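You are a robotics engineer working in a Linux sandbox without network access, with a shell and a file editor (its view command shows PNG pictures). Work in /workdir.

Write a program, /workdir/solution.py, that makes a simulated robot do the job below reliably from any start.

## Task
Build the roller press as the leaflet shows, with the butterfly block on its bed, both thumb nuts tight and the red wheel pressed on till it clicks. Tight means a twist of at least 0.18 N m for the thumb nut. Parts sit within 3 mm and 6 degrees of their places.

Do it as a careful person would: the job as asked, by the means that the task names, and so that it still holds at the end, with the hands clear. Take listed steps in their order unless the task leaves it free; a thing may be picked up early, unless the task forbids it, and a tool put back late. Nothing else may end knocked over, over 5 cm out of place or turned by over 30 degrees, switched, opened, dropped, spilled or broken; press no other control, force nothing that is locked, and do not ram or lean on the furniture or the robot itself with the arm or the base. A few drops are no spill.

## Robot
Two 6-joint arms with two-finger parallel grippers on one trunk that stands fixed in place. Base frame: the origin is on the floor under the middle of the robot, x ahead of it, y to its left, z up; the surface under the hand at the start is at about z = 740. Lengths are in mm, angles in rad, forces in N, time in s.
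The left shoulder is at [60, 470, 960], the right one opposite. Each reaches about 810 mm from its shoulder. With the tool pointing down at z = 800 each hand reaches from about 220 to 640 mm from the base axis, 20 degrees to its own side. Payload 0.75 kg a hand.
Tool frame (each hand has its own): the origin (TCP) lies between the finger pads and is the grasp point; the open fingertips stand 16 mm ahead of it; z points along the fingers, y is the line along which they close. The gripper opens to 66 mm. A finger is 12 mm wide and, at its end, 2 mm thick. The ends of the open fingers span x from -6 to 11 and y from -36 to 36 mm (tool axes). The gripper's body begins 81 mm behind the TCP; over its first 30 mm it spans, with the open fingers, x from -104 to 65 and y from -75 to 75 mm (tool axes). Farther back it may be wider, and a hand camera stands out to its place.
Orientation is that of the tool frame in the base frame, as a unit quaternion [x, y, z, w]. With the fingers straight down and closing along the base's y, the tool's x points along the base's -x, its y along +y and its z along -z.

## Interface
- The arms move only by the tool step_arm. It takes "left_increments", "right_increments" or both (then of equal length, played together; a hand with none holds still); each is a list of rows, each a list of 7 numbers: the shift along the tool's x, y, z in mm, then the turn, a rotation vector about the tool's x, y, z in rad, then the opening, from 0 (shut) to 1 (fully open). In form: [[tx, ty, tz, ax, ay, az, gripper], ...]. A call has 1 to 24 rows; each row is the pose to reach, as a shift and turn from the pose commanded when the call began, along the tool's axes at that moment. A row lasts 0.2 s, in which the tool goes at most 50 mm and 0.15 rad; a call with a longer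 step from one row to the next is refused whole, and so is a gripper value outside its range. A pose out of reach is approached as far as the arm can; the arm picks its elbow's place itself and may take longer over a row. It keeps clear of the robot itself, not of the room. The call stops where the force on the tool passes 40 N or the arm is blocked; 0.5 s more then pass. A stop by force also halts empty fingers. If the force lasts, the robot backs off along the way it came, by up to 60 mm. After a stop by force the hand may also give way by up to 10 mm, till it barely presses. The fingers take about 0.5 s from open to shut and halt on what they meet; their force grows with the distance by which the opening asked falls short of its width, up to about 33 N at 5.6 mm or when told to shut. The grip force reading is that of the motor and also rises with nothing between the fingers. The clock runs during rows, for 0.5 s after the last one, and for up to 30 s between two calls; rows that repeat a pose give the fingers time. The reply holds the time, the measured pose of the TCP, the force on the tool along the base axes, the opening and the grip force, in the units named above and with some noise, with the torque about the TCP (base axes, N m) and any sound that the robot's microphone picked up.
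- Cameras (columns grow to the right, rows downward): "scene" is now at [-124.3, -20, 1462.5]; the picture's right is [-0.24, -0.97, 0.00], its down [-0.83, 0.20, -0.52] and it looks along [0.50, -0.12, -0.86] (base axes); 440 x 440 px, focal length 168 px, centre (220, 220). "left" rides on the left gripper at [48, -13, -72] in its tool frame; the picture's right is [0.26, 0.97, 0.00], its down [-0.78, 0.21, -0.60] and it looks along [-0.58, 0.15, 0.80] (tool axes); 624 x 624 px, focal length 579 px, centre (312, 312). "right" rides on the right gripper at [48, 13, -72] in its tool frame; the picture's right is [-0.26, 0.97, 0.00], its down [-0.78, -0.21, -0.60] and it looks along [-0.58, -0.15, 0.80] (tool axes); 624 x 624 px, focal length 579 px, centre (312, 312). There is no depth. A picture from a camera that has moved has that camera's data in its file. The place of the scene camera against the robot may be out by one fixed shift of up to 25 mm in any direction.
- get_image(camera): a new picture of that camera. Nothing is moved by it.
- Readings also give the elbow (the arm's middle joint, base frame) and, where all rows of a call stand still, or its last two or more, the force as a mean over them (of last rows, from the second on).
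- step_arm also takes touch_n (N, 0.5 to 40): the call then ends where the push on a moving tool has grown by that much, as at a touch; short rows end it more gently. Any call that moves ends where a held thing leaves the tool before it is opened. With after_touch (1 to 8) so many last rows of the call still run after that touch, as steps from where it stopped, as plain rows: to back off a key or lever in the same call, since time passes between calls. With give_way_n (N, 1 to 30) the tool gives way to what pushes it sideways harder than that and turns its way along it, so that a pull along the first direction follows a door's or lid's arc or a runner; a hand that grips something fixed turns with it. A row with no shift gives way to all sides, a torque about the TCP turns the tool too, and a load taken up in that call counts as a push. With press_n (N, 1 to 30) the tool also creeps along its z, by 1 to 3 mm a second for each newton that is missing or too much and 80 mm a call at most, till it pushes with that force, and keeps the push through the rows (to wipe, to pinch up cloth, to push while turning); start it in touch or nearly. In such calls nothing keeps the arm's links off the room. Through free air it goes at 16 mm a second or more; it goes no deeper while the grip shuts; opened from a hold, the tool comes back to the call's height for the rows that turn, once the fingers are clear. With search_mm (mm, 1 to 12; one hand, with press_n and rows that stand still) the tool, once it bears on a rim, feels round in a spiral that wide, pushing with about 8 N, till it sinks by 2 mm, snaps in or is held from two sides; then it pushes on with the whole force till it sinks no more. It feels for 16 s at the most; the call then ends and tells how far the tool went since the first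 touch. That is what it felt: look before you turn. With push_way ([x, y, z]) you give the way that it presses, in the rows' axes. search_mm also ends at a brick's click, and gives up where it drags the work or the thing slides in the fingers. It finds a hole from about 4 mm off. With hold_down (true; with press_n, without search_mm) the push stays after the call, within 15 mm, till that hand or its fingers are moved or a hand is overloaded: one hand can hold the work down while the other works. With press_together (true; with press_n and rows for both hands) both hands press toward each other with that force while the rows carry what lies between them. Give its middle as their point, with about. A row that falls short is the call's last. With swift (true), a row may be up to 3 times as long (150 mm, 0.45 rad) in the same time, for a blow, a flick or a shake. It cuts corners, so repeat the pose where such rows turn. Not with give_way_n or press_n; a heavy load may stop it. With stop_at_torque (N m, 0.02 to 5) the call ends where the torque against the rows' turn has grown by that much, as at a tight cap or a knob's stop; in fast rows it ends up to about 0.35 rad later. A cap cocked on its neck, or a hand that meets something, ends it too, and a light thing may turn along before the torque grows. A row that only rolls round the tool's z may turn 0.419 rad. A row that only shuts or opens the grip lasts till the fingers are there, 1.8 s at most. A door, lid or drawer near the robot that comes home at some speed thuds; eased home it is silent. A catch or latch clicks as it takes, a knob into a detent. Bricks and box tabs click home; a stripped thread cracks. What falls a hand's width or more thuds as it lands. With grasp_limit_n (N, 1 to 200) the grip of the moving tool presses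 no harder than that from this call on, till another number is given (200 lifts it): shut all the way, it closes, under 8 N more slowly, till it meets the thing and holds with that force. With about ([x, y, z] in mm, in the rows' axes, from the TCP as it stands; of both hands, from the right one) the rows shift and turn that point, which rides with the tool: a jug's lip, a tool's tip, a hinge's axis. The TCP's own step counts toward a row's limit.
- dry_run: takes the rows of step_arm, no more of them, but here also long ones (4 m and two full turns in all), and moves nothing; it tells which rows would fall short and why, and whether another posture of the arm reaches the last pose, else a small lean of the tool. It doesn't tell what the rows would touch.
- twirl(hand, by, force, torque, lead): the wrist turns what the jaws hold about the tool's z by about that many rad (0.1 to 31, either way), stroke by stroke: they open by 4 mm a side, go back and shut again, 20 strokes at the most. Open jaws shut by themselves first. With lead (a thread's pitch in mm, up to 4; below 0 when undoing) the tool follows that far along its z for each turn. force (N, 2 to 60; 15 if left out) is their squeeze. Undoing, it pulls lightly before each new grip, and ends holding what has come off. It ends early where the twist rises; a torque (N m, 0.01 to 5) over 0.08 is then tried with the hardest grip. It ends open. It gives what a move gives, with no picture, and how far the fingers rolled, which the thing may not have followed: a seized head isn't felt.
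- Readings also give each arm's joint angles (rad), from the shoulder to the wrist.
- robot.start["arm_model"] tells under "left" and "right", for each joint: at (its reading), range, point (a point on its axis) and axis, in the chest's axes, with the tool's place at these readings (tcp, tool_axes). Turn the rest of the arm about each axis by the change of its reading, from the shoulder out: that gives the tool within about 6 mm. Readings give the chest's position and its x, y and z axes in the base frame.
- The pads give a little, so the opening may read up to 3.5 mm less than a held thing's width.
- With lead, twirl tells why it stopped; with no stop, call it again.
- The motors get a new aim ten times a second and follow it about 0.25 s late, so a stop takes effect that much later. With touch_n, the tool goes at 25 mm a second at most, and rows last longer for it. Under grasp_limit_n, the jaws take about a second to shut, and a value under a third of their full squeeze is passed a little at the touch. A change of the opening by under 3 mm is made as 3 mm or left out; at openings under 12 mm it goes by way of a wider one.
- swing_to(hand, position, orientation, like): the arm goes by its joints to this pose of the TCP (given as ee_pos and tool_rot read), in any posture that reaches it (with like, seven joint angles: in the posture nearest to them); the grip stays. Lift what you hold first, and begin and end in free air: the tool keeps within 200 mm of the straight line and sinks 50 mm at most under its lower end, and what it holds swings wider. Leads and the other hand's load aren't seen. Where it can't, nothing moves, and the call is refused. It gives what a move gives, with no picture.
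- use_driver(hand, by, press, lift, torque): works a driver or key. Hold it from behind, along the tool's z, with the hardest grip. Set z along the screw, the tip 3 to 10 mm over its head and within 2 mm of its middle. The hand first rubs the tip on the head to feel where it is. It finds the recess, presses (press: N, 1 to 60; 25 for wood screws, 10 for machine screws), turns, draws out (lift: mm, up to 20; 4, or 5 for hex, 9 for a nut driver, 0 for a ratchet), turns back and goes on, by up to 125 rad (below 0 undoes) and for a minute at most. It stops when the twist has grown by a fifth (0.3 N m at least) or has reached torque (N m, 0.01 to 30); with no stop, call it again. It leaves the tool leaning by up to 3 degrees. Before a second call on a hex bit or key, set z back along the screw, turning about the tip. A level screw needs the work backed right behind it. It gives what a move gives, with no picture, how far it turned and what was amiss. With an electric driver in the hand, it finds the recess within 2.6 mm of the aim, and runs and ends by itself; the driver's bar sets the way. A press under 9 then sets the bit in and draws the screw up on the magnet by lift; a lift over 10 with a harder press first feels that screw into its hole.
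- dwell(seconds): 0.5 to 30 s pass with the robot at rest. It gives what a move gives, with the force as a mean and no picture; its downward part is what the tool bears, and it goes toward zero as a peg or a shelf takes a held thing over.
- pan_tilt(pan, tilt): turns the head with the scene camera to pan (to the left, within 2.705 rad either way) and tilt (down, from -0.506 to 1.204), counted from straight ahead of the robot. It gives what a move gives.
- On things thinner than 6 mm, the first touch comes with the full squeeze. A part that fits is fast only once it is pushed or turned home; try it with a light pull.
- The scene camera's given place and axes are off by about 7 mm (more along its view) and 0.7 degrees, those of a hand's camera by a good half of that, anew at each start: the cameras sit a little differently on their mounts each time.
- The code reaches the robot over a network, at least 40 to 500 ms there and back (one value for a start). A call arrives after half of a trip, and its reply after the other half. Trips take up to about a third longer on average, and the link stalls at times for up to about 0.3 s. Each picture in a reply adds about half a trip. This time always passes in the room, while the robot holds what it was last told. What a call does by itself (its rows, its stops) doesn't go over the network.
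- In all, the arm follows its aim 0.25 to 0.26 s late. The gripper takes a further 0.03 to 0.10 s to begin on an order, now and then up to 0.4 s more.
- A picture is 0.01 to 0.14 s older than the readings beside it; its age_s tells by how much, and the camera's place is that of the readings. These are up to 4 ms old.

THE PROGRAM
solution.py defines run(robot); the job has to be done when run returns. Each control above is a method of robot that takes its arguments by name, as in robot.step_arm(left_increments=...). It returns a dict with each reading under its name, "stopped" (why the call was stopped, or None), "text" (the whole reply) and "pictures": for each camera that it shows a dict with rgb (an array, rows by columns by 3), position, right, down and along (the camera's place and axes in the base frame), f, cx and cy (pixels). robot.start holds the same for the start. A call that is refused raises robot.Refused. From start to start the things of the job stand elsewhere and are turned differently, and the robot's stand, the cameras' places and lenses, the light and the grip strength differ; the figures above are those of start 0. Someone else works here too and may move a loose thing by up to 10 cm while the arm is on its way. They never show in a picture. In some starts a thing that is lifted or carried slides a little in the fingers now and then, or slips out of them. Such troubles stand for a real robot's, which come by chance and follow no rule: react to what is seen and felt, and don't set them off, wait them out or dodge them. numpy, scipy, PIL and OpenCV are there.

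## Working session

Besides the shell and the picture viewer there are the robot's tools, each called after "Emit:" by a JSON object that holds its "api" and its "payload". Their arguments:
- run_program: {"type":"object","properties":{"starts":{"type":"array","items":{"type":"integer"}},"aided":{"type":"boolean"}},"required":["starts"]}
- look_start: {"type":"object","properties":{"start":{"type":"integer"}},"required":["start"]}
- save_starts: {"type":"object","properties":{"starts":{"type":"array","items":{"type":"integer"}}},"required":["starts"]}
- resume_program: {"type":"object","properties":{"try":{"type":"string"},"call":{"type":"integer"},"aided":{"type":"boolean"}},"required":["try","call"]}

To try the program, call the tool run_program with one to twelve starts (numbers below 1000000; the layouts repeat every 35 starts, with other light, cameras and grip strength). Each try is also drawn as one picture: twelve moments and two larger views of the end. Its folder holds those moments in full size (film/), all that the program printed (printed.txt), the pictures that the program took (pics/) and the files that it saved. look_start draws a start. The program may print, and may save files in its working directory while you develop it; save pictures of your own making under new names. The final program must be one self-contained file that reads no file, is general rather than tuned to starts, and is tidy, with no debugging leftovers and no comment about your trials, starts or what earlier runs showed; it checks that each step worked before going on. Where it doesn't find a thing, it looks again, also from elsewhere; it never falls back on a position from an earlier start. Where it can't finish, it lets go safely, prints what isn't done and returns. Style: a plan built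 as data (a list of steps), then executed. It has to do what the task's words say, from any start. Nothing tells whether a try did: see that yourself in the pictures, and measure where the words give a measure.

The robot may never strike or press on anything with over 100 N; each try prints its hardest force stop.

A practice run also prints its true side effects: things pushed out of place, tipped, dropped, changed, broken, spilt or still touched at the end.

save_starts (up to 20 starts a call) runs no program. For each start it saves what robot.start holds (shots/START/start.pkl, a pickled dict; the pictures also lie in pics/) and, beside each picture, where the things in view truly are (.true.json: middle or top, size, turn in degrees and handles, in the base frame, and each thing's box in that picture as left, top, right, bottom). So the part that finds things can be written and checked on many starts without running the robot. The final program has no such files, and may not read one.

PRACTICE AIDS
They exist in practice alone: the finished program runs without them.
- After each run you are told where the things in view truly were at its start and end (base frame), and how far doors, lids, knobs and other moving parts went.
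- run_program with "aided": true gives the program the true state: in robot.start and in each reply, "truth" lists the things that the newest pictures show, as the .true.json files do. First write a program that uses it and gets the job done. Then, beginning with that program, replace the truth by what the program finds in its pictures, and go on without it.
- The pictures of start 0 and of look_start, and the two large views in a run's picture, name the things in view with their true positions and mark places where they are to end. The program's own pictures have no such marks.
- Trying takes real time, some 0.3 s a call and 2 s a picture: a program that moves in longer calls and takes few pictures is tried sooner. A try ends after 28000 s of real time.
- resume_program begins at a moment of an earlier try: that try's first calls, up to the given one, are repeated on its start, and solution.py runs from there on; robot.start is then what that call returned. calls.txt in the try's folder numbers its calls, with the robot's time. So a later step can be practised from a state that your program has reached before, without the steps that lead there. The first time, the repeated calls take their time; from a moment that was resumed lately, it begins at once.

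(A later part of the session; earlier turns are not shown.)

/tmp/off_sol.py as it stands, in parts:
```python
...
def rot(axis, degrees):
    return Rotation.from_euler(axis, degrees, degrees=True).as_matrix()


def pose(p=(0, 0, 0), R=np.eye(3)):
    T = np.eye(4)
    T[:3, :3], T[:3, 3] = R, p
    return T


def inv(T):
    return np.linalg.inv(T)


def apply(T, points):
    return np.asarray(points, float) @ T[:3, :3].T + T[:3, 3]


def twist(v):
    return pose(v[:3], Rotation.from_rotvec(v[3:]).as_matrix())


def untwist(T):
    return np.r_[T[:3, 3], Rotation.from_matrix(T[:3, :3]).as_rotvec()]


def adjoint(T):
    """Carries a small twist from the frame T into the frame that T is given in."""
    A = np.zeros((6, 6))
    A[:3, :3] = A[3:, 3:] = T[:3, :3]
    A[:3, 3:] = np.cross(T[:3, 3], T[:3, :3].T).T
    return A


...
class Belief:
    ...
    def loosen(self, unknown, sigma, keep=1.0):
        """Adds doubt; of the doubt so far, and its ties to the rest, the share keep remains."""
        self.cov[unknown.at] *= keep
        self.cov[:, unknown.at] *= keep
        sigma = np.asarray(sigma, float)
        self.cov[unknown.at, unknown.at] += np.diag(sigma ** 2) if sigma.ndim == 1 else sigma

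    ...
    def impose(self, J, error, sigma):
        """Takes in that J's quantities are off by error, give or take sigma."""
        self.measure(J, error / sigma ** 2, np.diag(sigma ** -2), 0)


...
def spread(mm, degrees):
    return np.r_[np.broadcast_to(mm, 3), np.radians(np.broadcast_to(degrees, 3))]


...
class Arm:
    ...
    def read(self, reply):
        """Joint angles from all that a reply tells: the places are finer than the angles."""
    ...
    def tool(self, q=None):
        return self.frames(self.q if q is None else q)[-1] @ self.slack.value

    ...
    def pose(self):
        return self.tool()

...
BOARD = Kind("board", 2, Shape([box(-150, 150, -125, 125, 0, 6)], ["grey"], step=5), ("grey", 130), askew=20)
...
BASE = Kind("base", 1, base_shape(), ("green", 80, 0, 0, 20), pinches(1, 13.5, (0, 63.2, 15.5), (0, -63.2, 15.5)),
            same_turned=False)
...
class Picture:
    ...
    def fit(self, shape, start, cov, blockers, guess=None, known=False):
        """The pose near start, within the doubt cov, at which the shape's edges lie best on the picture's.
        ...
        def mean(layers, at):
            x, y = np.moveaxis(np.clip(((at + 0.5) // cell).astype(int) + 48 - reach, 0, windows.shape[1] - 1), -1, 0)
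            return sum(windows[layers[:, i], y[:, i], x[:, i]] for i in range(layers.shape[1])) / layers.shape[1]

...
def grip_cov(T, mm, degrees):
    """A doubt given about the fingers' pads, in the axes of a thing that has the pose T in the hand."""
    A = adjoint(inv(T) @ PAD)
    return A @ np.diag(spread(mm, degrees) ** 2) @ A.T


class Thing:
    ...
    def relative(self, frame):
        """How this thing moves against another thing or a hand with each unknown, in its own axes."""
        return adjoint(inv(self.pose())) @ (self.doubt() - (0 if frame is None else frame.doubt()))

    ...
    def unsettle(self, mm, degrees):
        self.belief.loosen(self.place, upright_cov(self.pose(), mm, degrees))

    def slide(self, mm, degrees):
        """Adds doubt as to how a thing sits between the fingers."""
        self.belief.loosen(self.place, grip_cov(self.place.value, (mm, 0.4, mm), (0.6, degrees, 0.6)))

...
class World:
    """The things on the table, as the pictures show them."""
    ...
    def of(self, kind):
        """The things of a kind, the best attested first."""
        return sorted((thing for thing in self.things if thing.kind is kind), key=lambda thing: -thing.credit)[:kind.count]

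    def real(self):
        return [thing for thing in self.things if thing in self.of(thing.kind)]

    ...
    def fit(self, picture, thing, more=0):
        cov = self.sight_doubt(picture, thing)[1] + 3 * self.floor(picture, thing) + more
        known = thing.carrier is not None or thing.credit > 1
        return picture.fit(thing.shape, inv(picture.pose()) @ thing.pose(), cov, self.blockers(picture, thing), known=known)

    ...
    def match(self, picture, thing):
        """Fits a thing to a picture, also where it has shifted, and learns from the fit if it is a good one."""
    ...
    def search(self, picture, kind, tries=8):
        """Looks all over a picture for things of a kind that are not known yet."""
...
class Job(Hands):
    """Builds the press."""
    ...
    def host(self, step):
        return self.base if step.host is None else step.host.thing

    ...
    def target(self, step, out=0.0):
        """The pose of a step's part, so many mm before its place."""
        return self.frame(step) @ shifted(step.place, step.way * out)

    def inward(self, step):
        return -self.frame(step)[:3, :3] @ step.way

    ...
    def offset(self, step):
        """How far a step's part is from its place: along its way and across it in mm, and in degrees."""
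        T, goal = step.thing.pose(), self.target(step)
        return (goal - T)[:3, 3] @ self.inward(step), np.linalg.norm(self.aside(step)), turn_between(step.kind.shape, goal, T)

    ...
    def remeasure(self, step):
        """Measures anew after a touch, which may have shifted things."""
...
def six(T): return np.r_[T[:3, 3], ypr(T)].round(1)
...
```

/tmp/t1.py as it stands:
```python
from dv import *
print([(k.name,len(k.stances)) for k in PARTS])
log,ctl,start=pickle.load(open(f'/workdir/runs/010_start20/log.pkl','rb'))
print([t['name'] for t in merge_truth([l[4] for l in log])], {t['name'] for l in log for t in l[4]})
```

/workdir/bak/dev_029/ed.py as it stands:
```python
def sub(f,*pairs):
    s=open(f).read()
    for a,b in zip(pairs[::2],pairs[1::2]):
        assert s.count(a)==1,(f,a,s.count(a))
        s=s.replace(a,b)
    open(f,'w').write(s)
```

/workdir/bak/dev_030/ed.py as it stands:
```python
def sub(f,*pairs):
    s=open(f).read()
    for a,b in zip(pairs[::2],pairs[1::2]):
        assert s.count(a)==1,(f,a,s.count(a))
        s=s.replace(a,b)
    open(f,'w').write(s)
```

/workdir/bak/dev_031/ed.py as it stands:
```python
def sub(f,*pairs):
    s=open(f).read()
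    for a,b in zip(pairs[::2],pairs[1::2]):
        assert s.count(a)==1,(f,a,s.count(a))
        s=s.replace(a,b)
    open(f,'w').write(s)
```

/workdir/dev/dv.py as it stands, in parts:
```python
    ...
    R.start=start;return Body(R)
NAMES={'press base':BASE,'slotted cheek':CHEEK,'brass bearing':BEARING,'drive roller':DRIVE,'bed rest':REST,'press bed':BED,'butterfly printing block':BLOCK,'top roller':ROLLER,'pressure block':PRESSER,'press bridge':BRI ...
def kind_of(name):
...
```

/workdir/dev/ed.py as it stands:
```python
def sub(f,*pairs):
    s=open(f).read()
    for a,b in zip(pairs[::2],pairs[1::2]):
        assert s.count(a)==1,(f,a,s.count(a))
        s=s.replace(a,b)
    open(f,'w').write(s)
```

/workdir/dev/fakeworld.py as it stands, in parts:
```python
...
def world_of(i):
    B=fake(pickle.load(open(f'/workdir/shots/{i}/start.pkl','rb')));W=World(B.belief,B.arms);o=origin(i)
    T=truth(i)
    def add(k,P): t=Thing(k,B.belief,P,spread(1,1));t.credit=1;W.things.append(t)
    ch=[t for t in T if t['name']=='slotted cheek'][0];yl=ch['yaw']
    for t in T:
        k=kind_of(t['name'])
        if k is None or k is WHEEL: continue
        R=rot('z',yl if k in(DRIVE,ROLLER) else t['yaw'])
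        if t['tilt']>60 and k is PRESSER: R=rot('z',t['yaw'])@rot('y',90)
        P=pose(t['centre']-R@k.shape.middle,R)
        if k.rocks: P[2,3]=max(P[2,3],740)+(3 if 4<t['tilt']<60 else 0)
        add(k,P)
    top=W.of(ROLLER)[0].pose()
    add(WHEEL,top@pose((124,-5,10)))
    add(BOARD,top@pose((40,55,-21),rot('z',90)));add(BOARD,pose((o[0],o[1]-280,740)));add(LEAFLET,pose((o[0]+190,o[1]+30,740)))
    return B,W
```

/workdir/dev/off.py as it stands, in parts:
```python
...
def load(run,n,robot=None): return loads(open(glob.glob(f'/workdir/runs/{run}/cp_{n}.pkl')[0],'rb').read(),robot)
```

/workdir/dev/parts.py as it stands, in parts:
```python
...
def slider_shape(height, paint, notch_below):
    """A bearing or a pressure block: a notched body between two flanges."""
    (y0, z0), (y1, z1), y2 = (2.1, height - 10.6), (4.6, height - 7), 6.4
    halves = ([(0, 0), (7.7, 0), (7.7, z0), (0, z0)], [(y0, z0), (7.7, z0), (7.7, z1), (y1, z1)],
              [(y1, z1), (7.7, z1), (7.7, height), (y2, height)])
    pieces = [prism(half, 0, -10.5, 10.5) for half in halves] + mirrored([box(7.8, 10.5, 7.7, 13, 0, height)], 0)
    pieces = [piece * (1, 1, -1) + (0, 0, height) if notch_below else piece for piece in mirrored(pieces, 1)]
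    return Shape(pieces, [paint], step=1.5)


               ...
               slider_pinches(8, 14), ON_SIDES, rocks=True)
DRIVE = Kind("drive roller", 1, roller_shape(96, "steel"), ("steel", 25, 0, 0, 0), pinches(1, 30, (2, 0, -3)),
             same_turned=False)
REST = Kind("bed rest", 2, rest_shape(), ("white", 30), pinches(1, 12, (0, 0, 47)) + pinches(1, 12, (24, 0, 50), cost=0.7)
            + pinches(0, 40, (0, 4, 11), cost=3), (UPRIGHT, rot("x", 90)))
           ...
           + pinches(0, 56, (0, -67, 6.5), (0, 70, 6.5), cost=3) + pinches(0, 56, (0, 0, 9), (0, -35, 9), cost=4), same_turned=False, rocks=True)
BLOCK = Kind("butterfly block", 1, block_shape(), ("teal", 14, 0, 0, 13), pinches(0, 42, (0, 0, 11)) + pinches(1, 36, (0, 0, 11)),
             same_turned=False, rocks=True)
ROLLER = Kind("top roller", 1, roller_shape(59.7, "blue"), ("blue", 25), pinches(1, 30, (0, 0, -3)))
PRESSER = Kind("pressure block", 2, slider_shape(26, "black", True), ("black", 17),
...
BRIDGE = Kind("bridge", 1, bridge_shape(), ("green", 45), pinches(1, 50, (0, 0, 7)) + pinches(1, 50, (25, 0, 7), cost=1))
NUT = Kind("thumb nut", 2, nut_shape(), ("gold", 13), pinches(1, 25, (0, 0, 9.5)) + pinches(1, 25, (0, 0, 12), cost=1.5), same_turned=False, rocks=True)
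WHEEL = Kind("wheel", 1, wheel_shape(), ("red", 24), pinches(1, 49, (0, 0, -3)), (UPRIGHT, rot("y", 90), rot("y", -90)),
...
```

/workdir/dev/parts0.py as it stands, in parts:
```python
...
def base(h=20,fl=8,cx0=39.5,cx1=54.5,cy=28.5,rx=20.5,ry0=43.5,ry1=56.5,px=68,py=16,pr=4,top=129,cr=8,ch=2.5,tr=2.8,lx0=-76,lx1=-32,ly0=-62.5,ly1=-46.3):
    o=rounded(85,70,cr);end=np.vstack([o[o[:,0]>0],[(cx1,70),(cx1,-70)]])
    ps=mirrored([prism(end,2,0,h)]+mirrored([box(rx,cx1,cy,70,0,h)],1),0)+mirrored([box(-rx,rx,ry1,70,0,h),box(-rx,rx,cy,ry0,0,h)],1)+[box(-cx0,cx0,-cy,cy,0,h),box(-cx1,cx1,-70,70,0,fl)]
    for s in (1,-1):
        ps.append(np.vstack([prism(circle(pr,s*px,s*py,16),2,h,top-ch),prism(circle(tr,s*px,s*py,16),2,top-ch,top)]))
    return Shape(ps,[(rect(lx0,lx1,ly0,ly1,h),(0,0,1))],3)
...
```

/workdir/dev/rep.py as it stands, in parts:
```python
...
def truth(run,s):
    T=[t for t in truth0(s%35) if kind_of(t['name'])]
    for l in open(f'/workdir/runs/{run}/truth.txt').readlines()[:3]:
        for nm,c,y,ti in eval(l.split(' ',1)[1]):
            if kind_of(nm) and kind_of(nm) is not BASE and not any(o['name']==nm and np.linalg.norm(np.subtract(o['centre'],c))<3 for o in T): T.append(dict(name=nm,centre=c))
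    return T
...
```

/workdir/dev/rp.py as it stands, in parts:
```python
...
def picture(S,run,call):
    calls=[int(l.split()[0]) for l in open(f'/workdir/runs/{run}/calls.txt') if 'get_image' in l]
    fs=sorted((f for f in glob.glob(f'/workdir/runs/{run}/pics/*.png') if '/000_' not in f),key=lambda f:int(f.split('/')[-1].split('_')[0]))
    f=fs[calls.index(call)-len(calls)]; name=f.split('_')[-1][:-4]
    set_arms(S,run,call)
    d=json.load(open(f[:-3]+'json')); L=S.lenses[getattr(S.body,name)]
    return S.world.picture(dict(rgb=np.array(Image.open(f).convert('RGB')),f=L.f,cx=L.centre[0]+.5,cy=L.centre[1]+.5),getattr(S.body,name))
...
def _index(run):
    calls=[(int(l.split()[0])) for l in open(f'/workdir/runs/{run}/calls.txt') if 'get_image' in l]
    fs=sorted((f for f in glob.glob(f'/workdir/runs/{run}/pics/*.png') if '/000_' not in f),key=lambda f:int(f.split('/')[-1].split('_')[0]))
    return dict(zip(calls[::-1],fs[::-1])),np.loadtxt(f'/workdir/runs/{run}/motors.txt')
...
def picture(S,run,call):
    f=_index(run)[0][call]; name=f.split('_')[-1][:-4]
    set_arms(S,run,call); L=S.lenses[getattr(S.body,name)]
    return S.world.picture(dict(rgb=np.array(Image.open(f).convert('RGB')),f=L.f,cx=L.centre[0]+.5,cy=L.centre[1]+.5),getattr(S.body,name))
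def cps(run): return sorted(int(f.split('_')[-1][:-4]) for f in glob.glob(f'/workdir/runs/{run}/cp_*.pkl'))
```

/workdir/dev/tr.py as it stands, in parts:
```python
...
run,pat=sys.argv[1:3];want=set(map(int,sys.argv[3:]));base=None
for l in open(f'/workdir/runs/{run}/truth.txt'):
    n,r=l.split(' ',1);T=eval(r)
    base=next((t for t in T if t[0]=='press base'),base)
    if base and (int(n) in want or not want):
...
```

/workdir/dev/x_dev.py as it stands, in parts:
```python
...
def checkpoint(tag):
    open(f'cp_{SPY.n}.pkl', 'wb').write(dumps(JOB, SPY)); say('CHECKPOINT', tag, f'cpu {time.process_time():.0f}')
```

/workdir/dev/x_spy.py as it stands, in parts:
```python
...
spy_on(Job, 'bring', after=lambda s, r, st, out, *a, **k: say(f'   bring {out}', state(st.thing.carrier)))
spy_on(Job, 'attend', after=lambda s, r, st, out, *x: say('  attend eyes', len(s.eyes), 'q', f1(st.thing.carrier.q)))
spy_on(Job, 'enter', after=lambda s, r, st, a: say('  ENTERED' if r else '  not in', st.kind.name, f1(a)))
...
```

```bash
cd /workdir/dev; cat > rj.py <<'E'
"""Replays the measurements of a step from its last carry on: replay(run, step) -> errors against the truth at contacts."""
exec(open('rp.py').read())
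NAMES={'cheek':'slotted cheek','bearing':'brass bearing','drive roller':'drive roller','bed rest':'bed rest','bed':'bed','butterfly block':'butterfly block','top roller':'top roller','pressure block':'pressure block','bridge':'bridge','thumb nut':'thumb nut','wheel':'wheel'}
def from_six(v): return pose(v[:3],Rotation.from_euler('xyz',v[3:],True).as_matrix())
_pics={}
def replay(run,k,most=9,show=None):
    L=open(f'/workdir/runs/{run}/log.txt').read().split('\n')
    TR={int(l.split()[0]):eval(l.split(' ',1)[1]) for l in open(f'/workdir/runs/{run}/truth.txt')}
    num=lambda l:int(l[1:].split()[0])
    i0=next(i for i,l in enumerate(L) if f'] STEP {k} ' in l)
    i1=next(i for i in range(i0,len(L)) if 'attend eyes' in L[i])
    it=max(i for i in range(i0,i1) if '] take ' in L[i])
    S=load(run,max(c for c in cps(run) if c<=num(L[i0])))
    step=S.steps[k]; arm=getattr(S.body,L[it].split()[3])
    first=next(i for i in range(it,i1) if ' see ' in L[i] and ' off ' in L[i] and any('took' in l for l in L[it:i]))
    thing=S.world.of(step.kind); thing=[t for t in thing if t.carrier is None][0]; step.thing=thing
    def move(n):
        m=_index(run)[1]
        for a in S.body.arms:
            r=m[(m[:,0]<n)&(m[:,1]==(a.name=='left'))][-1]; q=r[2:8]
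            if abs(q-a.q).max()>0:
                keep=np.exp(-0.05-np.linalg.norm(q-a.q)/0.6)
                S.belief.loosen(a.slack,a.SLACK*np.sqrt(1-keep**2),keep); a.slack.value=twist(untwist(a.slack.value)*keep)
            a.q,a.width=q,r[26]
    move(num(L[first]))
    thing.carrier=arm; thing.credit=1; thing.place.value=inv(arm.tool())@S.target(step)@from_six(np.array(L[first].split(' off ')[1].split(),float))
    S.belief.loosen(thing.place,grip_cov(thing.place.value,(1.5,.4,1.5),(.8,1.5,.8)),keep=0)
    out=[]; contact=0; base=None
    for l in L[first:]:
        if 'release' in l or 'TROUBLE' in l or 'CHECKPOINT' in l or len(out)>=most: break
        touched=' adv [' in l or re.search(r'bring (-|%g )'%(step.travel+11),l)
        if touched:
            S.eyes=[]; S.remeasure(step); contact=2*(' adv [' in l)
        if '  see ' in l:
            n=num(l); move(n); pic=picture(S,run,n)
            things=[*dict.fromkeys([S.base,S.host(step)]),thing] if ' | ' in l else [thing]
            fits=[S.world.match(pic,t) for t in things]
            off=six(inv(S.target(step))@thing.pose())
            if show: show(S,n,pic,fits,off)
            t=TR.get(n) or []; base=next((x for x in t if x[0]=='press base'),base)
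            contact-=1
            if contact==0 and base:
                t=t+(TR.get(n-1) or [])
                a=np.radians(base[2]); B=pose((*base[1][:2],742),rot('z',base[2]))
                mine=apply(inv(S.base.pose())@thing.pose(),thing.shape.middle)
                c=[apply(inv(B),np.array(x[1],float)) for x in t if NAMES[step.kind.name] in x[0]]
                if c: out.append(mine-min(c,key=lambda c:np.linalg.norm(c-mine)))
    return np.array(out)
E
cat > /tmp/t.py <<'E'
exec(open('rj.py').read())
def floor_with(k):
    def floor(self, picture, thing):
        ray = apply(inv(thing.pose()), picture.pose()[:3, 3]) - thing.shape.middle
        mm = 0.25 * np.linalg.norm(ray) / picture.f + 2 * thing.kind.fixed
        cov = np.diag(spread(mm, 0.05 + 30 * mm / thing.shape.radius) ** 2)
        cov[:3, :3] += np.outer(ray, ray) * max(0.15 / thing.shape.radius, k * (thing.kind is not BASE)) ** 2
        A = adjoint(pose(thing.shape.middle))
        return A @ cov @ A.T
    return floor
for k in (KK,):
    World.floor=floor_with(k)
    for s,st in ((73,6),(75,5),(75,6),(77,5),(83,5),(83,6),(85,5),(86,5),(86,6)):
        e=replay(f'031_start{s}',st)
        print(k,s,st,'X',e[:,0].round(1),'Y',e[:,1].mean().round(1),'Z',e[:,2].mean().round(1),flush=True)
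E
(sed 's/KK/0.005/' /tmp/t.py > /tmp/t1.py; python3 - < /tmp/t1.py > /tmp/o1.txt 2>&1 &) ; sleep 3; sed 's/KK/0.03/' /tmp/t.py > /tmp/t2.py; time python3 - < /tmp/t2.py > /tmp/o2.txt 2>&1; sleep 3; cat /tmp/o1.txt /tmp/o2.txt
```

```text
0.005 73 6 X [1.7 2.4 1.9] Y 0.2 Z -0.0
0.005 75 5 X [-0.8 -1.3 -1.6 -0.6 -1.3 -1.  -1.  -0.3  0.2] Y -0.3 Z -0.2
0.005 75 6 X [1.6 2.7 3.  3.3 3.3 2.6 4.  3.3 3.4] Y 0.0 Z -1.4
0.005 77 5 X [ 0.4  0.6 -0.5  0.   0.5] Y -0.3 Z -0.0
0.005 83 5 X [0.9 1.3 0.8 1.3 0.6] Y 0.3 Z -0.7
0.005 83 6 X [0.2 0.5 0.4 0.5 0.3] Y -0.0 Z 0.0
0.005 85 5 X [-0.7 -1.7 -1.1] Y 0.1 Z -0.5
0.005 86 5 X [1.  1.7 2.1 3.1 0.9] Y 0.1 Z -0.9
0.005 86 6 X [1.  0.6 0.1 0.8 1.1] Y -0.2 Z -0.2
0.03 73 6 X [0.9 1.5 1.3] Y 0.2 Z 0.2
0.03 75 5 X [-0.5  0.1 -0.7 -0.5 -1.2 -0.7 -1.2 -0.5 -1. ] Y -0.3 Z -0.3
0.03 75 6 X [2.  2.3 2.6 3.1 3.1 2.6 3.7 3.4 3.4] Y 0.0 Z -1.2
0.03 77 5 X [ 0.9  0.2 -0.7  0.6  1. ] Y -0.4 Z 0.4
0.03 83 5 X [0.9 1.3 0.9 1.2 1.7] Y 0.2 Z -1.0
0.03 83 6 X [ 1.4  0.5  0.3  0.4 -1.1] Y -0.1 Z 0.2
0.03 85 5 X [-0.6 -0.5 -2.8] Y 0.3 Z -0.3
0.03 86 5 X [0.7 1.6 2.1 2.8 0.8] Y 0.1 Z -0.8
0.03 86 6 X [1.2 0.8 0.7 0.7 1. ] Y 0.1 Z -0.6
real	1m56.325s
user	1m49.227s
sys	0m4.958s
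```

```bash
cd /workdir/dev; cat > /tmp/t.py <<'E'
exec(open('rj.py').read())
def show(S,n,pic,fits,off):
    step=S.steps[ST]; b,t=S.base,step.thing
    fb=S.world.fit(pic,b,np.diag(spread(2.5,.3)**2)); ft=S.world.fit(pic,t,np.diag(spread(1.5,1.)**2))
    C=pic.pose()
    s=lambda f,x: (six(inv(x.pose())@C@f.T), round(f.edges,2)) if f else None
    J=t.relative(b); sd=np.sqrt(np.diag(J@S.belief.cov@J.T))[:3]
    print(n,pic.eye.name[0],'off',off[:3],'sd',sd,'base e',fits[0] and round(fits[0].edges,2),'wide',*(s(fb,b) or ()),'| rest',*(s(ft,t) or ()))
for s,ST in ((75,6),(86,5)):
    print(replay(f'031_start{s}',ST,4,show))
E
python3 - < /tmp/t.py
```

```text
524 r off [ 0.7 -0.4 28. ] sd [0.57 0.51 0.61] base e 0.55 wide [ 1.2 -0.   2.6 -0.   0.  -0.4] 0.84 | rest [-0.  0. -0.  0. -0.  0.] 0.55
527 l off [ 0.5 -0.8 27. ] sd [0.43 0.21 0.29] base e 0.88 wide [ 0.1  0.1  0.1 -0.  -0.2 -0. ] 0.88 | rest [ 4.6  1.1 -2.4  1.3 -1.6 -0.1] 0.68
528 r off [ 0.4 -0.9 27.1] sd [0.24 0.11 0.22] base e 0.54 wide [-3.8 -0.5  5.3 -0.  -0.1 -0.2] 0.81 | rest [ 0.2 -0.1  0.3  0.  -0.   0. ] 0.55
530 l off [-0.3 -0.2 19.2] sd [0.26 0.14 0.2 ] base e 0.87 wide [-0.1 -0.2  0.  -0.  -0.1 -0. ] 0.88 | rest [ 2.   0.4  0.9  0.4  0.1 -0. ] 0.68
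531 r off [-0.6  0.1 19.3] sd [0.13 0.09 0.17] base e 0.82 wide [ 0.5 -0.3  1.3 -0.  -0.1 -0.1] 0.84 | rest [-0.1  0.  -0.2  0.   0.   0.1] 0.53
533 l off [ 1.   1.4 11.5] sd [0.92 0.25 0.51] base e 0.88 wide [ 0.2 -0.   0.1 -0.  -0.2  0. ] 0.88 | rest [ 3.7  0.  -1.8  0.1 -0.4  0. ] 0.77
534 r off [ 1.6  1.3 10.9] sd [0.66 0.12 0.34] base e 0.87 wide [-0.  -0.1  1.  -0.   0.1 -0. ] 0.87 | rest [-1.8  0.1 -0.5 -0.   1.3  0.2] 0.44
536 l off [ 0.4  1.9 11.2] sd [1.02 0.25 0.54] base e 0.89 wide [ 0.4  0.  -0.1 -0.  -0.2  0. ] 0.89 | rest [-1.2  0.   0.6  0.1  0.  -0.1] 0.74
537 r off [ 1.   1.9 10.6] sd [0.75 0.12 0.36] base e 0.85 wide [ 0.  -0.   0.5 -0.  -0.  -0. ] 0.86 | rest [-0.5  0.1 -0.7 -0.   0.3  0.1] 0.48
540 l off [ 0.2  0.2 23.2] sd [0.91 0.24 0.51] base e 0.88 wide [ 0.5  0.  -0.4 -0.  -0.  -0. ] 0.88 | rest [ 0.1 -0.  -0.1  0.   0.  -0. ] 0.75
541 r off [ 0.3  0.  23. ] sd [0.18 0.12 0.21] base e 0.72 wide [ 0.2 -0.   0.5 -0.  -0.  -0.1] 0.74 | rest [-0.3  0.1 -0.5 -0.   0.1  0.1] 0.52
543 l off [-1.1  0.9 22. ] sd [0.21 0.14 0.18] base e 0.88 wide [ 0.4 -0.  -0.5 -0.   0.   0. ] 0.88 | rest [ 1.2 -0.  -0.5  0.1 -0.4 -0.1] 0.72
544 r off [-1.1  0.8 21.9] sd [0.19 0.09 0.17] base e 0.57 wide [ 0.   0.   0.7 -0.  -0.  -0.1] 0.58 | rest [-0.3  0.1 -0.6  0.   0.1  0.1] 0.54
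546 l off [-0.   0.1 17.7] sd [0.22 0.13 0.17] base e 0.88 wide [ 0.3 -0.1 -0.5 -0.1  0.   0. ] 0.88 | rest [-0.1  0.2  0.1  0.2 -0.2 -0.2] 0.7
547 r off [ 0.3  0.1 17.4] sd [0.12 0.09 0.15] base e 0.79 wide [ 0.2 -0.1  1.2 -0.  -0.  -0. ] 0.8 | rest [-0.3  0.1 -0.7 -0.   0.   0.1] 0.54
549 l off [-0.1  0.  10.6] sd [0.92 0.24 0.49] base e 0.86 wide [ 0.5  0.  -0.4 -0.1 -0.   0. ] 0.87 | rest [-0.1 -0.   0.  -0.   0.  -0. ] 0.71
550 r off [-0.   0.  10.6] sd [0.67 0.23 0.39] base e 0.87 wide [-0.   0.  -0.3  0.  -0.1 -0. ] 0.88 | rest [-0.4  0.4 -0.1  0.2  0.4  0.2] 0.42
552 l off [-1.4  0.4 10.7] sd [1.05 0.25 0.56] base e 0.88 wide [ 0.4  0.  -0.3 -0.1 -0.1  0. ] 0.88 | rest [-2.1  0.   1.2  0.   0.  -0. ] 0.71
553 r off [-0.7  0.4 10.3] sd [0.86 0.23 0.48] base e 0.84 wide [ 0.1  0.   0.  -0.  -0.2  0. ] 0.84 | rest [ 0.4  0.1 -0.6 -0.1  0.1  0.2] 0.45
[[ 1.61 -0.45 -0.65]
 [ 2.66 -0.   -0.93]
 [ 2.98 -0.62 -0.87]
 [ 3.28 -0.55 -1.19]]
350 l off [-0.4 -0.1 22.7] sd [0.43 0.34 0.57] base e 0.54 wide | rest [-0. -0.  0.  0.  0.  0.] 0.54
353 r off [-0.2 -0.4 22.6] sd [0.38 0.2  0.38] base e 0.88 wide [-0.1  0.1 -0.   0.   0.1  0. ] 0.88 | rest [ 3.  -0.8 -2.4 -0.1 -0.3  0.2] 0.8
354 l off [-0.2 -0.5 22.6] sd [0.34 0.19 0.34] base e None wide | rest [-0.  -0.1  0.1 -0.1  0.  -0. ] 0.56
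356 r off [-1.6 -0.4 17. ] sd [0.34 0.17 0.32] base e 0.88 wide [-0.2  0.1 -0.1  0.   0.1 -0. ] 0.88 | rest [ 1.6 -0.4 -1.4 -0.1 -0.1  0.2] 0.83
357 l off [-1.6 -0.5 17.1] sd [0.33 0.17 0.3 ] base e None wide | rest [ 0.8 -0.1 -0.4 -0.1 -0.6 -0. ] 0.55
359 r off [-1.5 -1.1 10.4] sd [0.78 0.29 0.66] base e 0.86 wide [ 0.1 -0.  -0.2  0.1  0.1 -0. ] 0.86 | rest [ 1.7 -0.4 -1.6  0.  -0.   0. ] 0.84
360 l off [-1.8 -0.9 11. ] sd [0.44 0.13 0.4 ] base e 0.97 wide [-0.2  0.  -0.2 -0.  -0.   0. ] 0.97 | rest [ 0.  -0.   0.2  0.  -0.1 -0. ] 0.55
362 r off [-3.  -1.8 10.7] sd [0.8  0.3  0.68] base e 0.87 wide [ 0.2 -0.  -0.3  0.1  0.1 -0. ] 0.88 | rest [ 0.2 -0.  -0.2 -0.  -0.   0. ] 0.84
363 l off [-3.  -1.6 11.1] sd [0.45 0.14 0.42] base e 0.96 wide [-0.1 -0.  -0.1 -0.  -0.   0. ] 0.96 | rest [ 0.2  0.  -0.   0.  -0.2 -0.1] 0.54
366 r off [ 2.2 -0.5 23.5] sd [0.76 0.29 0.64] base e 0.86 wide [ 0.2 -0.1 -0.4  0.1  0.1 -0. ] 0.87 | rest [ 1.  -0.3 -0.9  0.   0.   0. ] 0.83
367 l off [ 2.2 -0.5 23.6] sd [0.67 0.27 0.56] base e None wide | rest [ 0.1 -0.  -0.  -0.  -0.1 -0. ] 0.54
369 r off [ 0.6 -1.1 15.2] sd [0.56 0.22 0.49] base e 0.88 wide [ 0.1 -0.1 -0.5  0.1  0.1  0. ] 0.89 | rest [ 1.2 -0.3 -1.4  0.   0.1  0. ] 0.83
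370 l off [ 0.6 -1.1 15.2] sd [0.55 0.22 0.48] base e None wide | rest [-0.7 -0.   0.5  0.   0.6 -0. ] 0.57
372 r off [ 0.8 -1.3  9.9] sd [0.84 0.3  0.71] base e 0.87 wide [ 0.3 -0.1 -0.6  0.1  0.1  0. ] 0.87 | rest [ 0.6 -0.1 -0.5 -0.  -0.   0. ] 0.82
373 l off [ 0.3 -0.8 10.6] sd [0.24 0.13 0.34] base e 0.98 wide [ 0.  -0.  -0.2 -0.  -0.   0. ] 0.98 | rest [-0.1  0.   0.2  0.1  0.  -0. ] 0.53
375 r off [-0.2 -1.4 10.2] sd [0.79 0.29 0.66] base e 0.87 wide [ 0.3 -0.1 -0.6  0.1  0.1  0. ] 0.87 | rest [ 0. -0. -0. -0. -0.  0.] 0.83
376 l off [ 0.4 -1.  10.2] sd [0.24 0.13 0.34] base e 0.98 wide [-0.1 -0.1  0.1  0.  -0.   0. ] 0.98 | rest [ 0.2  0.1 -0.1  0.1 -0.1 -0. ] 0.55
[[ 1.03  0.32 -0.5 ]
 [ 1.73 -0.24 -0.44]
 [ 2.12  0.23 -1.94]
 [ 3.1   0.08 -1.32]]
```

```bash
cd /workdir/dev; python3 - <<'E'
from ed import sub
sub('rj.py',"def replay(run,k,most=9,show=None):","def replay(run,k,most=9,show=None,rim=0):")
sub('rj.py',"            if contact==0 and base:\n","""            if contact==0 and rim:
                along=S.offset(step)[0]
                if step.travel-along<step.bite+0.6:
                    S.belief.impose(thing.relative(S.host(step))[2:3],np.array([step.travel-0.3-along]),np.array([rim]))
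            if contact==0 and base:
""")
E
cat > /tmp/t.py <<'E'
exec(open('rj.py').read())
def blockers_with(g):
    def blockers(self, picture, but=None):
        back = inv(picture.pose())
        others = [thing for thing in self.real() if thing is not but and thing.kind is not BOARD and thing.credit > 0.3]
        return picture.covers + [(thing.shape, back @ thing.pose(), g if thing.carrier in self.arms else 0.15) for thing in others]
    return blockers
for g,rim in KK:
    World.blockers=blockers_with(g); E=[]
    for s,st in ((73,6),(75,5),(75,6),(77,5),(83,5),(83,6),(85,5),(86,5),(86,6)):
        e=replay(f'031_start{s}',st,7,rim=rim); E.append(e)
        print(g,rim,s,st,'X',e[:,0].round(1),'Y',e[:,1].mean().round(1),'Z',e[:,2].mean().round(1),flush=True)
    print(g,rim,'rms',np.sqrt((np.vstack(E)**2).mean(0)))
E
(sed 's/KK/((2,0),(0.15,0.3))/' /tmp/t.py > /tmp/t1.py; python3 - < /tmp/t1.py > /tmp/o1.txt 2>&1 &) ; sleep 3; sed 's/KK/((2,0.3),(4,0.3))/' /tmp/t.py > /tmp/t2.py; time python3 - < /tmp/t2.py > /tmp/o2.txt 2>&1; sleep 3; cat /tmp/o1.txt /tmp/o2.txt
```

```text
2 0 73 6 X [1.8 4.2 3.2] Y 0.1 Z -0.4
2 0 75 5 X [-0.9 -1.2 -1.6 -0.6 -1.3 -1.1 -1.6] Y -0.2 Z -0.4
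2 0 75 6 X [2.1 3.  3.  3.1 1.7 1.5 2.2] Y -0.2 Z -1.0
2 0 77 5 X [ 0.4 -0.2 -0.3 -0.   0.1] Y -0.2 Z -0.0
2 0 83 5 X [1.1 2.3 1.8 0.9 0.7] Y -0.0 Z -1.0
2 0 83 6 X [0.3 0.4 0.5 0.3 0.3] Y 0.1 Z 0.0
2 0 85 5 X [-0.8 -2.5 -3.9] Y 0.2 Z -1.0
2 0 86 5 X [1.3 2.3 2.8 3.3 1.5] Y -0.2 Z -1.5
2 0 86 6 X [0.4 0.7 0.3 0.8 1.1] Y -0.2 Z -0.2
2 0 rms [1.82 0.37 0.93]
0.15 0.3 73 6 X [2.2 2.5 1.9] Y 0.2 Z -0.2
0.15 0.3 75 5 X [-0.7 -0.7 -1.4 -0.4 -1.4 -1.  -0.8] Y -0.3 Z -0.2
0.15 0.3 75 6 X [0.9 1.4 2.5 3.4 1.7 3.3 2.4] Y -0.2 Z -0.6
0.15 0.3 77 5 X [ 0.4  0.6 -0.5 -0.   0.5] Y -0.3 Z -0.0
0.15 0.3 83 5 X [0.9 0.9 0.5 1.  0.6] Y 0.3 Z -0.5
0.15 0.3 83 6 X [0.3 0.5 0.4 0.4 0.3] Y -0.0 Z -0.0
0.15 0.3 85 5 X [-0.7 -1.1 -2.7] Y 0.2 Z -0.6
0.15 0.3 86 5 X [0.7 1.3 1.8 1.6 0.9] Y 0.1 Z -0.4
0.15 0.3 86 6 X [1.  0.5 0.1 0.8 1.1] Y -0.2 Z -0.2
0.15 0.3 rms [1.4  0.36 0.57]
2 0.3 73 6 X [2.3 4.4 3.3] Y 0.1 Z -0.6
2 0.3 75 5 X [-0.8 -1.1 -1.6 -0.3 -1.3 -1.  -1.1] Y -0.3 Z -0.3
2 0.3 75 6 X [1.2 1.6 1.9 1.8 1.2 1.6 1.8] Y -0.2 Z -0.3
2 0.3 77 5 X [ 0.4 -0.2 -0.5 -0.   0.1] Y -0.2 Z -0.0
2 0.3 83 5 X [ 0.9  1.   0.5 -0.   0.4] Y 0.2 Z -0.3
2 0.3 83 6 X [0.3 0.5 0.5 0.4 0.3] Y 0.0 Z -0.0
2 0.3 85 5 X [-0.4 -1.9 -0.9] Y 0.1 Z -0.4
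2 0.3 86 5 X [0.4 1.2 1.  1.3 1.3] Y 0.2 Z -0.3
2 0.3 86 6 X [0.4 0.7 0.3 0.8 1.1] Y -0.2 Z -0.1
2 0.3 rms [1.32 0.35 0.52]
4 0.3 73 6 X [3.1 4.3 3.1] Y 0.1 Z -0.6
4 0.3 75 5 X [-0.7 -0.1 -2.2 -0.5 -1.2 -0.9 -1.4] Y -0.3 Z -0.3
4 0.3 75 6 X [0.6 0.9 1.6 1.9 0.5 0.4 1.6] Y -0.2 Z -0.1
4 0.3 77 5 X [ 0.1  0.2 -0.2 -0.3  0.2] Y -0.3 Z 0.0
4 0.3 83 5 X [0.9 1.1 0.6 0.  0.4] Y 0.2 Z -0.3
4 0.3 83 6 X [0.5 0.7 0.5 0.5 0.5] Y 0.1 Z 0.1
4 0.3 85 5 X [-0.4 -1.9 -2. ] Y 0.1 Z -0.5
4 0.3 86 5 X [0.4 1.2 1.  1.2 1.3] Y 0.2 Z -0.3
4 0.3 86 6 X [1.  0.4 0.3 0.8 1.1] Y -0.1 Z -0.1
4 0.3 rms [1.33 0.35 0.51]
real	3m6.859s
user	2m56.857s
sys	0m8.311s
```

```bash
cd /workdir/dev; cat > /tmp/t.py <<'E'
exec(open('rj.py').read())
def remeasure_with(a,b,c,d):
    def remeasure(self, step):
        thing = step.thing
        self.base.unsettle((1, 1, 0), (0, 0, 0.5))
        thing.slide(a, 1.5)
        way=self.inward(step)@thing.carrier.tool()[:3,:3]
        cov=np.diag(spread(b,0.2)**2); cov[:3,:3]+=c*c*np.outer(way,way)
        self.belief.loosen(thing.carrier.slack, cov)
    return remeasure
def floor_with(k):
    def floor(self, picture, thing):
        ray = apply(inv(thing.pose()), picture.pose()[:3, 3]) - thing.shape.middle
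        mm = 0.25 * np.linalg.norm(ray) / picture.f + 2 * thing.kind.fixed
        cov = np.diag(spread(mm, 0.05 + 30 * mm / thing.shape.radius) ** 2)
        cov[:3, :3] += np.outer(ray, ray) * max(0.15 / thing.shape.radius, k * (thing.kind is not BASE)) ** 2
        A = adjoint(pose(thing.shape.middle))
        return A @ cov @ A.T
    return floor
for v,fl,rim in KK:
    Job.remeasure=remeasure_with(*v,0); World.floor=floor_with(fl); E=[]
    for s,st in ((73,6),(75,5),(75,6),(77,5),(83,5),(83,6),(85,5),(86,5),(86,6)):
        e=replay(f'031_start{s}',st,7,rim=rim); E.append(e)
        print(v,fl,rim,s,st,'X',e[:,0].round(1),'Y',e[:,1].mean().round(1),'Z',e[:,2].mean().round(1),flush=True)
    print('rms',np.sqrt((np.vstack(E)**2).mean(0)))
E
(sed 's/KK/(((0.3,0.4,1.5),0.005,0),((0.3,0.4,1.5),0.02,0))/' /tmp/t.py > /tmp/t1.py; python3 - < /tmp/t1.py > /tmp/o1.txt 2>&1 &) ; sleep 3; sed 's/KK/(((0.3,0.4,1.5),0.02,0.3),((0.7,0.8,0),0.02,0.3))/' /tmp/t.py > /tmp/t2.py; time python3 - < /tmp/t2.py > /tmp/o2.txt 2>&1; sleep 3; cat /tmp/o1.txt /tmp/o2.txt
```

```text
(0.3, 0.4, 1.5) 0.005 0 73 6 X [1.3 1.8 1.7] Y 0.1 Z 0.1
(0.3, 0.4, 1.5) 0.005 0 75 5 X [-0.9 -0.3 -1.5 -0.5 -1.3 -1.1 -1.1] Y -0.2 Z -0.3
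(0.3, 0.4, 1.5) 0.005 0 75 6 X [1.  1.4 2.5 3.  2.5 2.7 3.4] Y -0.1 Z -1.1
(0.3, 0.4, 1.5) 0.005 0 77 5 X [-0.2  0.  -0.6 -0.3  0.6] Y -0.4 Z -0.1
(0.3, 0.4, 1.5) 0.005 0 83 5 X [1.  1.4 1.  1.  1.2] Y 0.3 Z -0.8
(0.3, 0.4, 1.5) 0.005 0 83 6 X [0.3 0.5 0.5 0.4 0.3] Y -0.0 Z 0.0
(0.3, 0.4, 1.5) 0.005 0 85 5 X [-2.1 -1.4 -2.5] Y 0.1 Z -0.8
(0.3, 0.4, 1.5) 0.005 0 86 5 X [1.  1.8 2.2 2.9 0.9] Y 0.1 Z -1.0
(0.3, 0.4, 1.5) 0.005 0 86 6 X [1.2 0.8 0.4 0.9 1.1] Y -0.1 Z -0.3
rms [1.5  0.36 0.86]
(0.3, 0.4, 1.5) 0.02 0 73 6 X [1.1 1.4 1. ] Y 0.2 Z 0.2
(0.3, 0.4, 1.5) 0.02 0 75 5 X [-0.7 -0.  -1.4 -0.5 -1.2 -1.  -1.4] Y -0.2 Z -0.2
(0.3, 0.4, 1.5) 0.02 0 75 6 X [ 0.1 -0.3 -0.5 -0.2 -0.7 -0.1 -0.3] Y -0.3 Z 0.7
(0.3, 0.4, 1.5) 0.02 0 77 5 X [-0.2  0.1 -0.6  0.2  0.9] Y -0.4 Z 0.1
(0.3, 0.4, 1.5) 0.02 0 83 5 X [1.  1.5 1.1 1.2 1.5] Y 0.2 Z -1.1
(0.3, 0.4, 1.5) 0.02 0 83 6 X [2.  0.7 0.4 0.5 0.2] Y 0.1 Z 0.0
(0.3, 0.4, 1.5) 0.02 0 85 5 X [-2.  -0.3 -3.1] Y 0.1 Z -0.4
(0.3, 0.4, 1.5) 0.02 0 86 5 X [0.7 1.7 2.1 3.  0.8] Y 0.1 Z -0.8
(0.3, 0.4, 1.5) 0.02 0 86 6 X [1.2 0.9 0.4 0.8 1.1] Y 0.0 Z -0.5
rms [1.17 0.34 0.84]
(0.3, 0.4, 1.5) 0.02 0.3 73 6 X [1.3 2.5 1.2] Y 0.2 Z -0.1
(0.3, 0.4, 1.5) 0.02 0.3 75 5 X [-0.7 -0.1 -1.3 -0.4 -1.1 -0.9 -1.8] Y -0.2 Z -0.0
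(0.3, 0.4, 1.5) 0.02 0.3 75 6 X [ 0.1 -0.3 -0.5 -0.2 -0.5  0.  -0.2] Y -0.3 Z 0.3
(0.3, 0.4, 1.5) 0.02 0.3 77 5 X [-0.2  0.1 -0.1 -0.4  0.9] Y -0.4 Z 0.1
(0.3, 0.4, 1.5) 0.02 0.3 83 5 X [0.9 1.  0.6 0.7 1.2] Y 0.3 Z -0.7
(0.3, 0.4, 1.5) 0.02 0.3 83 6 X [2.  0.8 0.6 0.5 0.1] Y 0.2 Z -0.1
(0.3, 0.4, 1.5) 0.02 0.3 85 5 X [-1.5 -0.9 -1.6] Y 0.1 Z -0.2
(0.3, 0.4, 1.5) 0.02 0.3 86 5 X [0.5 1.3 1.7 1.7 0.8] Y 0.1 Z -0.3
(0.3, 0.4, 1.5) 0.02 0.3 86 6 X [1.2 0.8 0.3 0.8 1.2] Y -0.1 Z -0.6
rms [1.02 0.35 0.66]
(0.7, 0.8, 0) 0.02 0.3 73 6 X [1.9 2.5 1.6] Y 0.1 Z -0.1
(0.7, 0.8, 0) 0.02 0.3 75 5 X [-0.6 -0.1 -0.9 -0.3 -1.2 -0.7 -1.2] Y -0.2 Z -0.4
(0.7, 0.8, 0) 0.02 0.3 75 6 X [ 1.6  1.5  0.3  0.8  0.7 -0.1  0.5] Y -0.4 Z 0.1
(0.7, 0.8, 0) 0.02 0.3 77 5 X [ 0.4  0.3 -0.7  0.2  0.4] Y -0.4 Z 0.2
(0.7, 0.8, 0) 0.02 0.3 83 5 X [ 0.8  0.8  0.5 -0.   0.9] Y 0.2 Z -0.4
(0.7, 0.8, 0) 0.02 0.3 83 6 X [1.4 0.5 0.4 0.4 0.1] Y 0.0 Z 0.1
(0.7, 0.8, 0) 0.02 0.3 85 5 X [-0.5 -0.1 -2.1] Y 0.1 Z -0.1
(0.7, 0.8, 0) 0.02 0.3 86 5 X [0.5 1.2 1.7 1.5 0.8] Y 0.1 Z -0.3
(0.7, 0.8, 0) 0.02 0.3 86 6 X [1.2 0.5 0.5 0.5 1. ] Y -0.0 Z -0.3
rms [1.   0.37 0.52]
real	3m25.723s
user	3m12.972s
sys	0m8.803s
```

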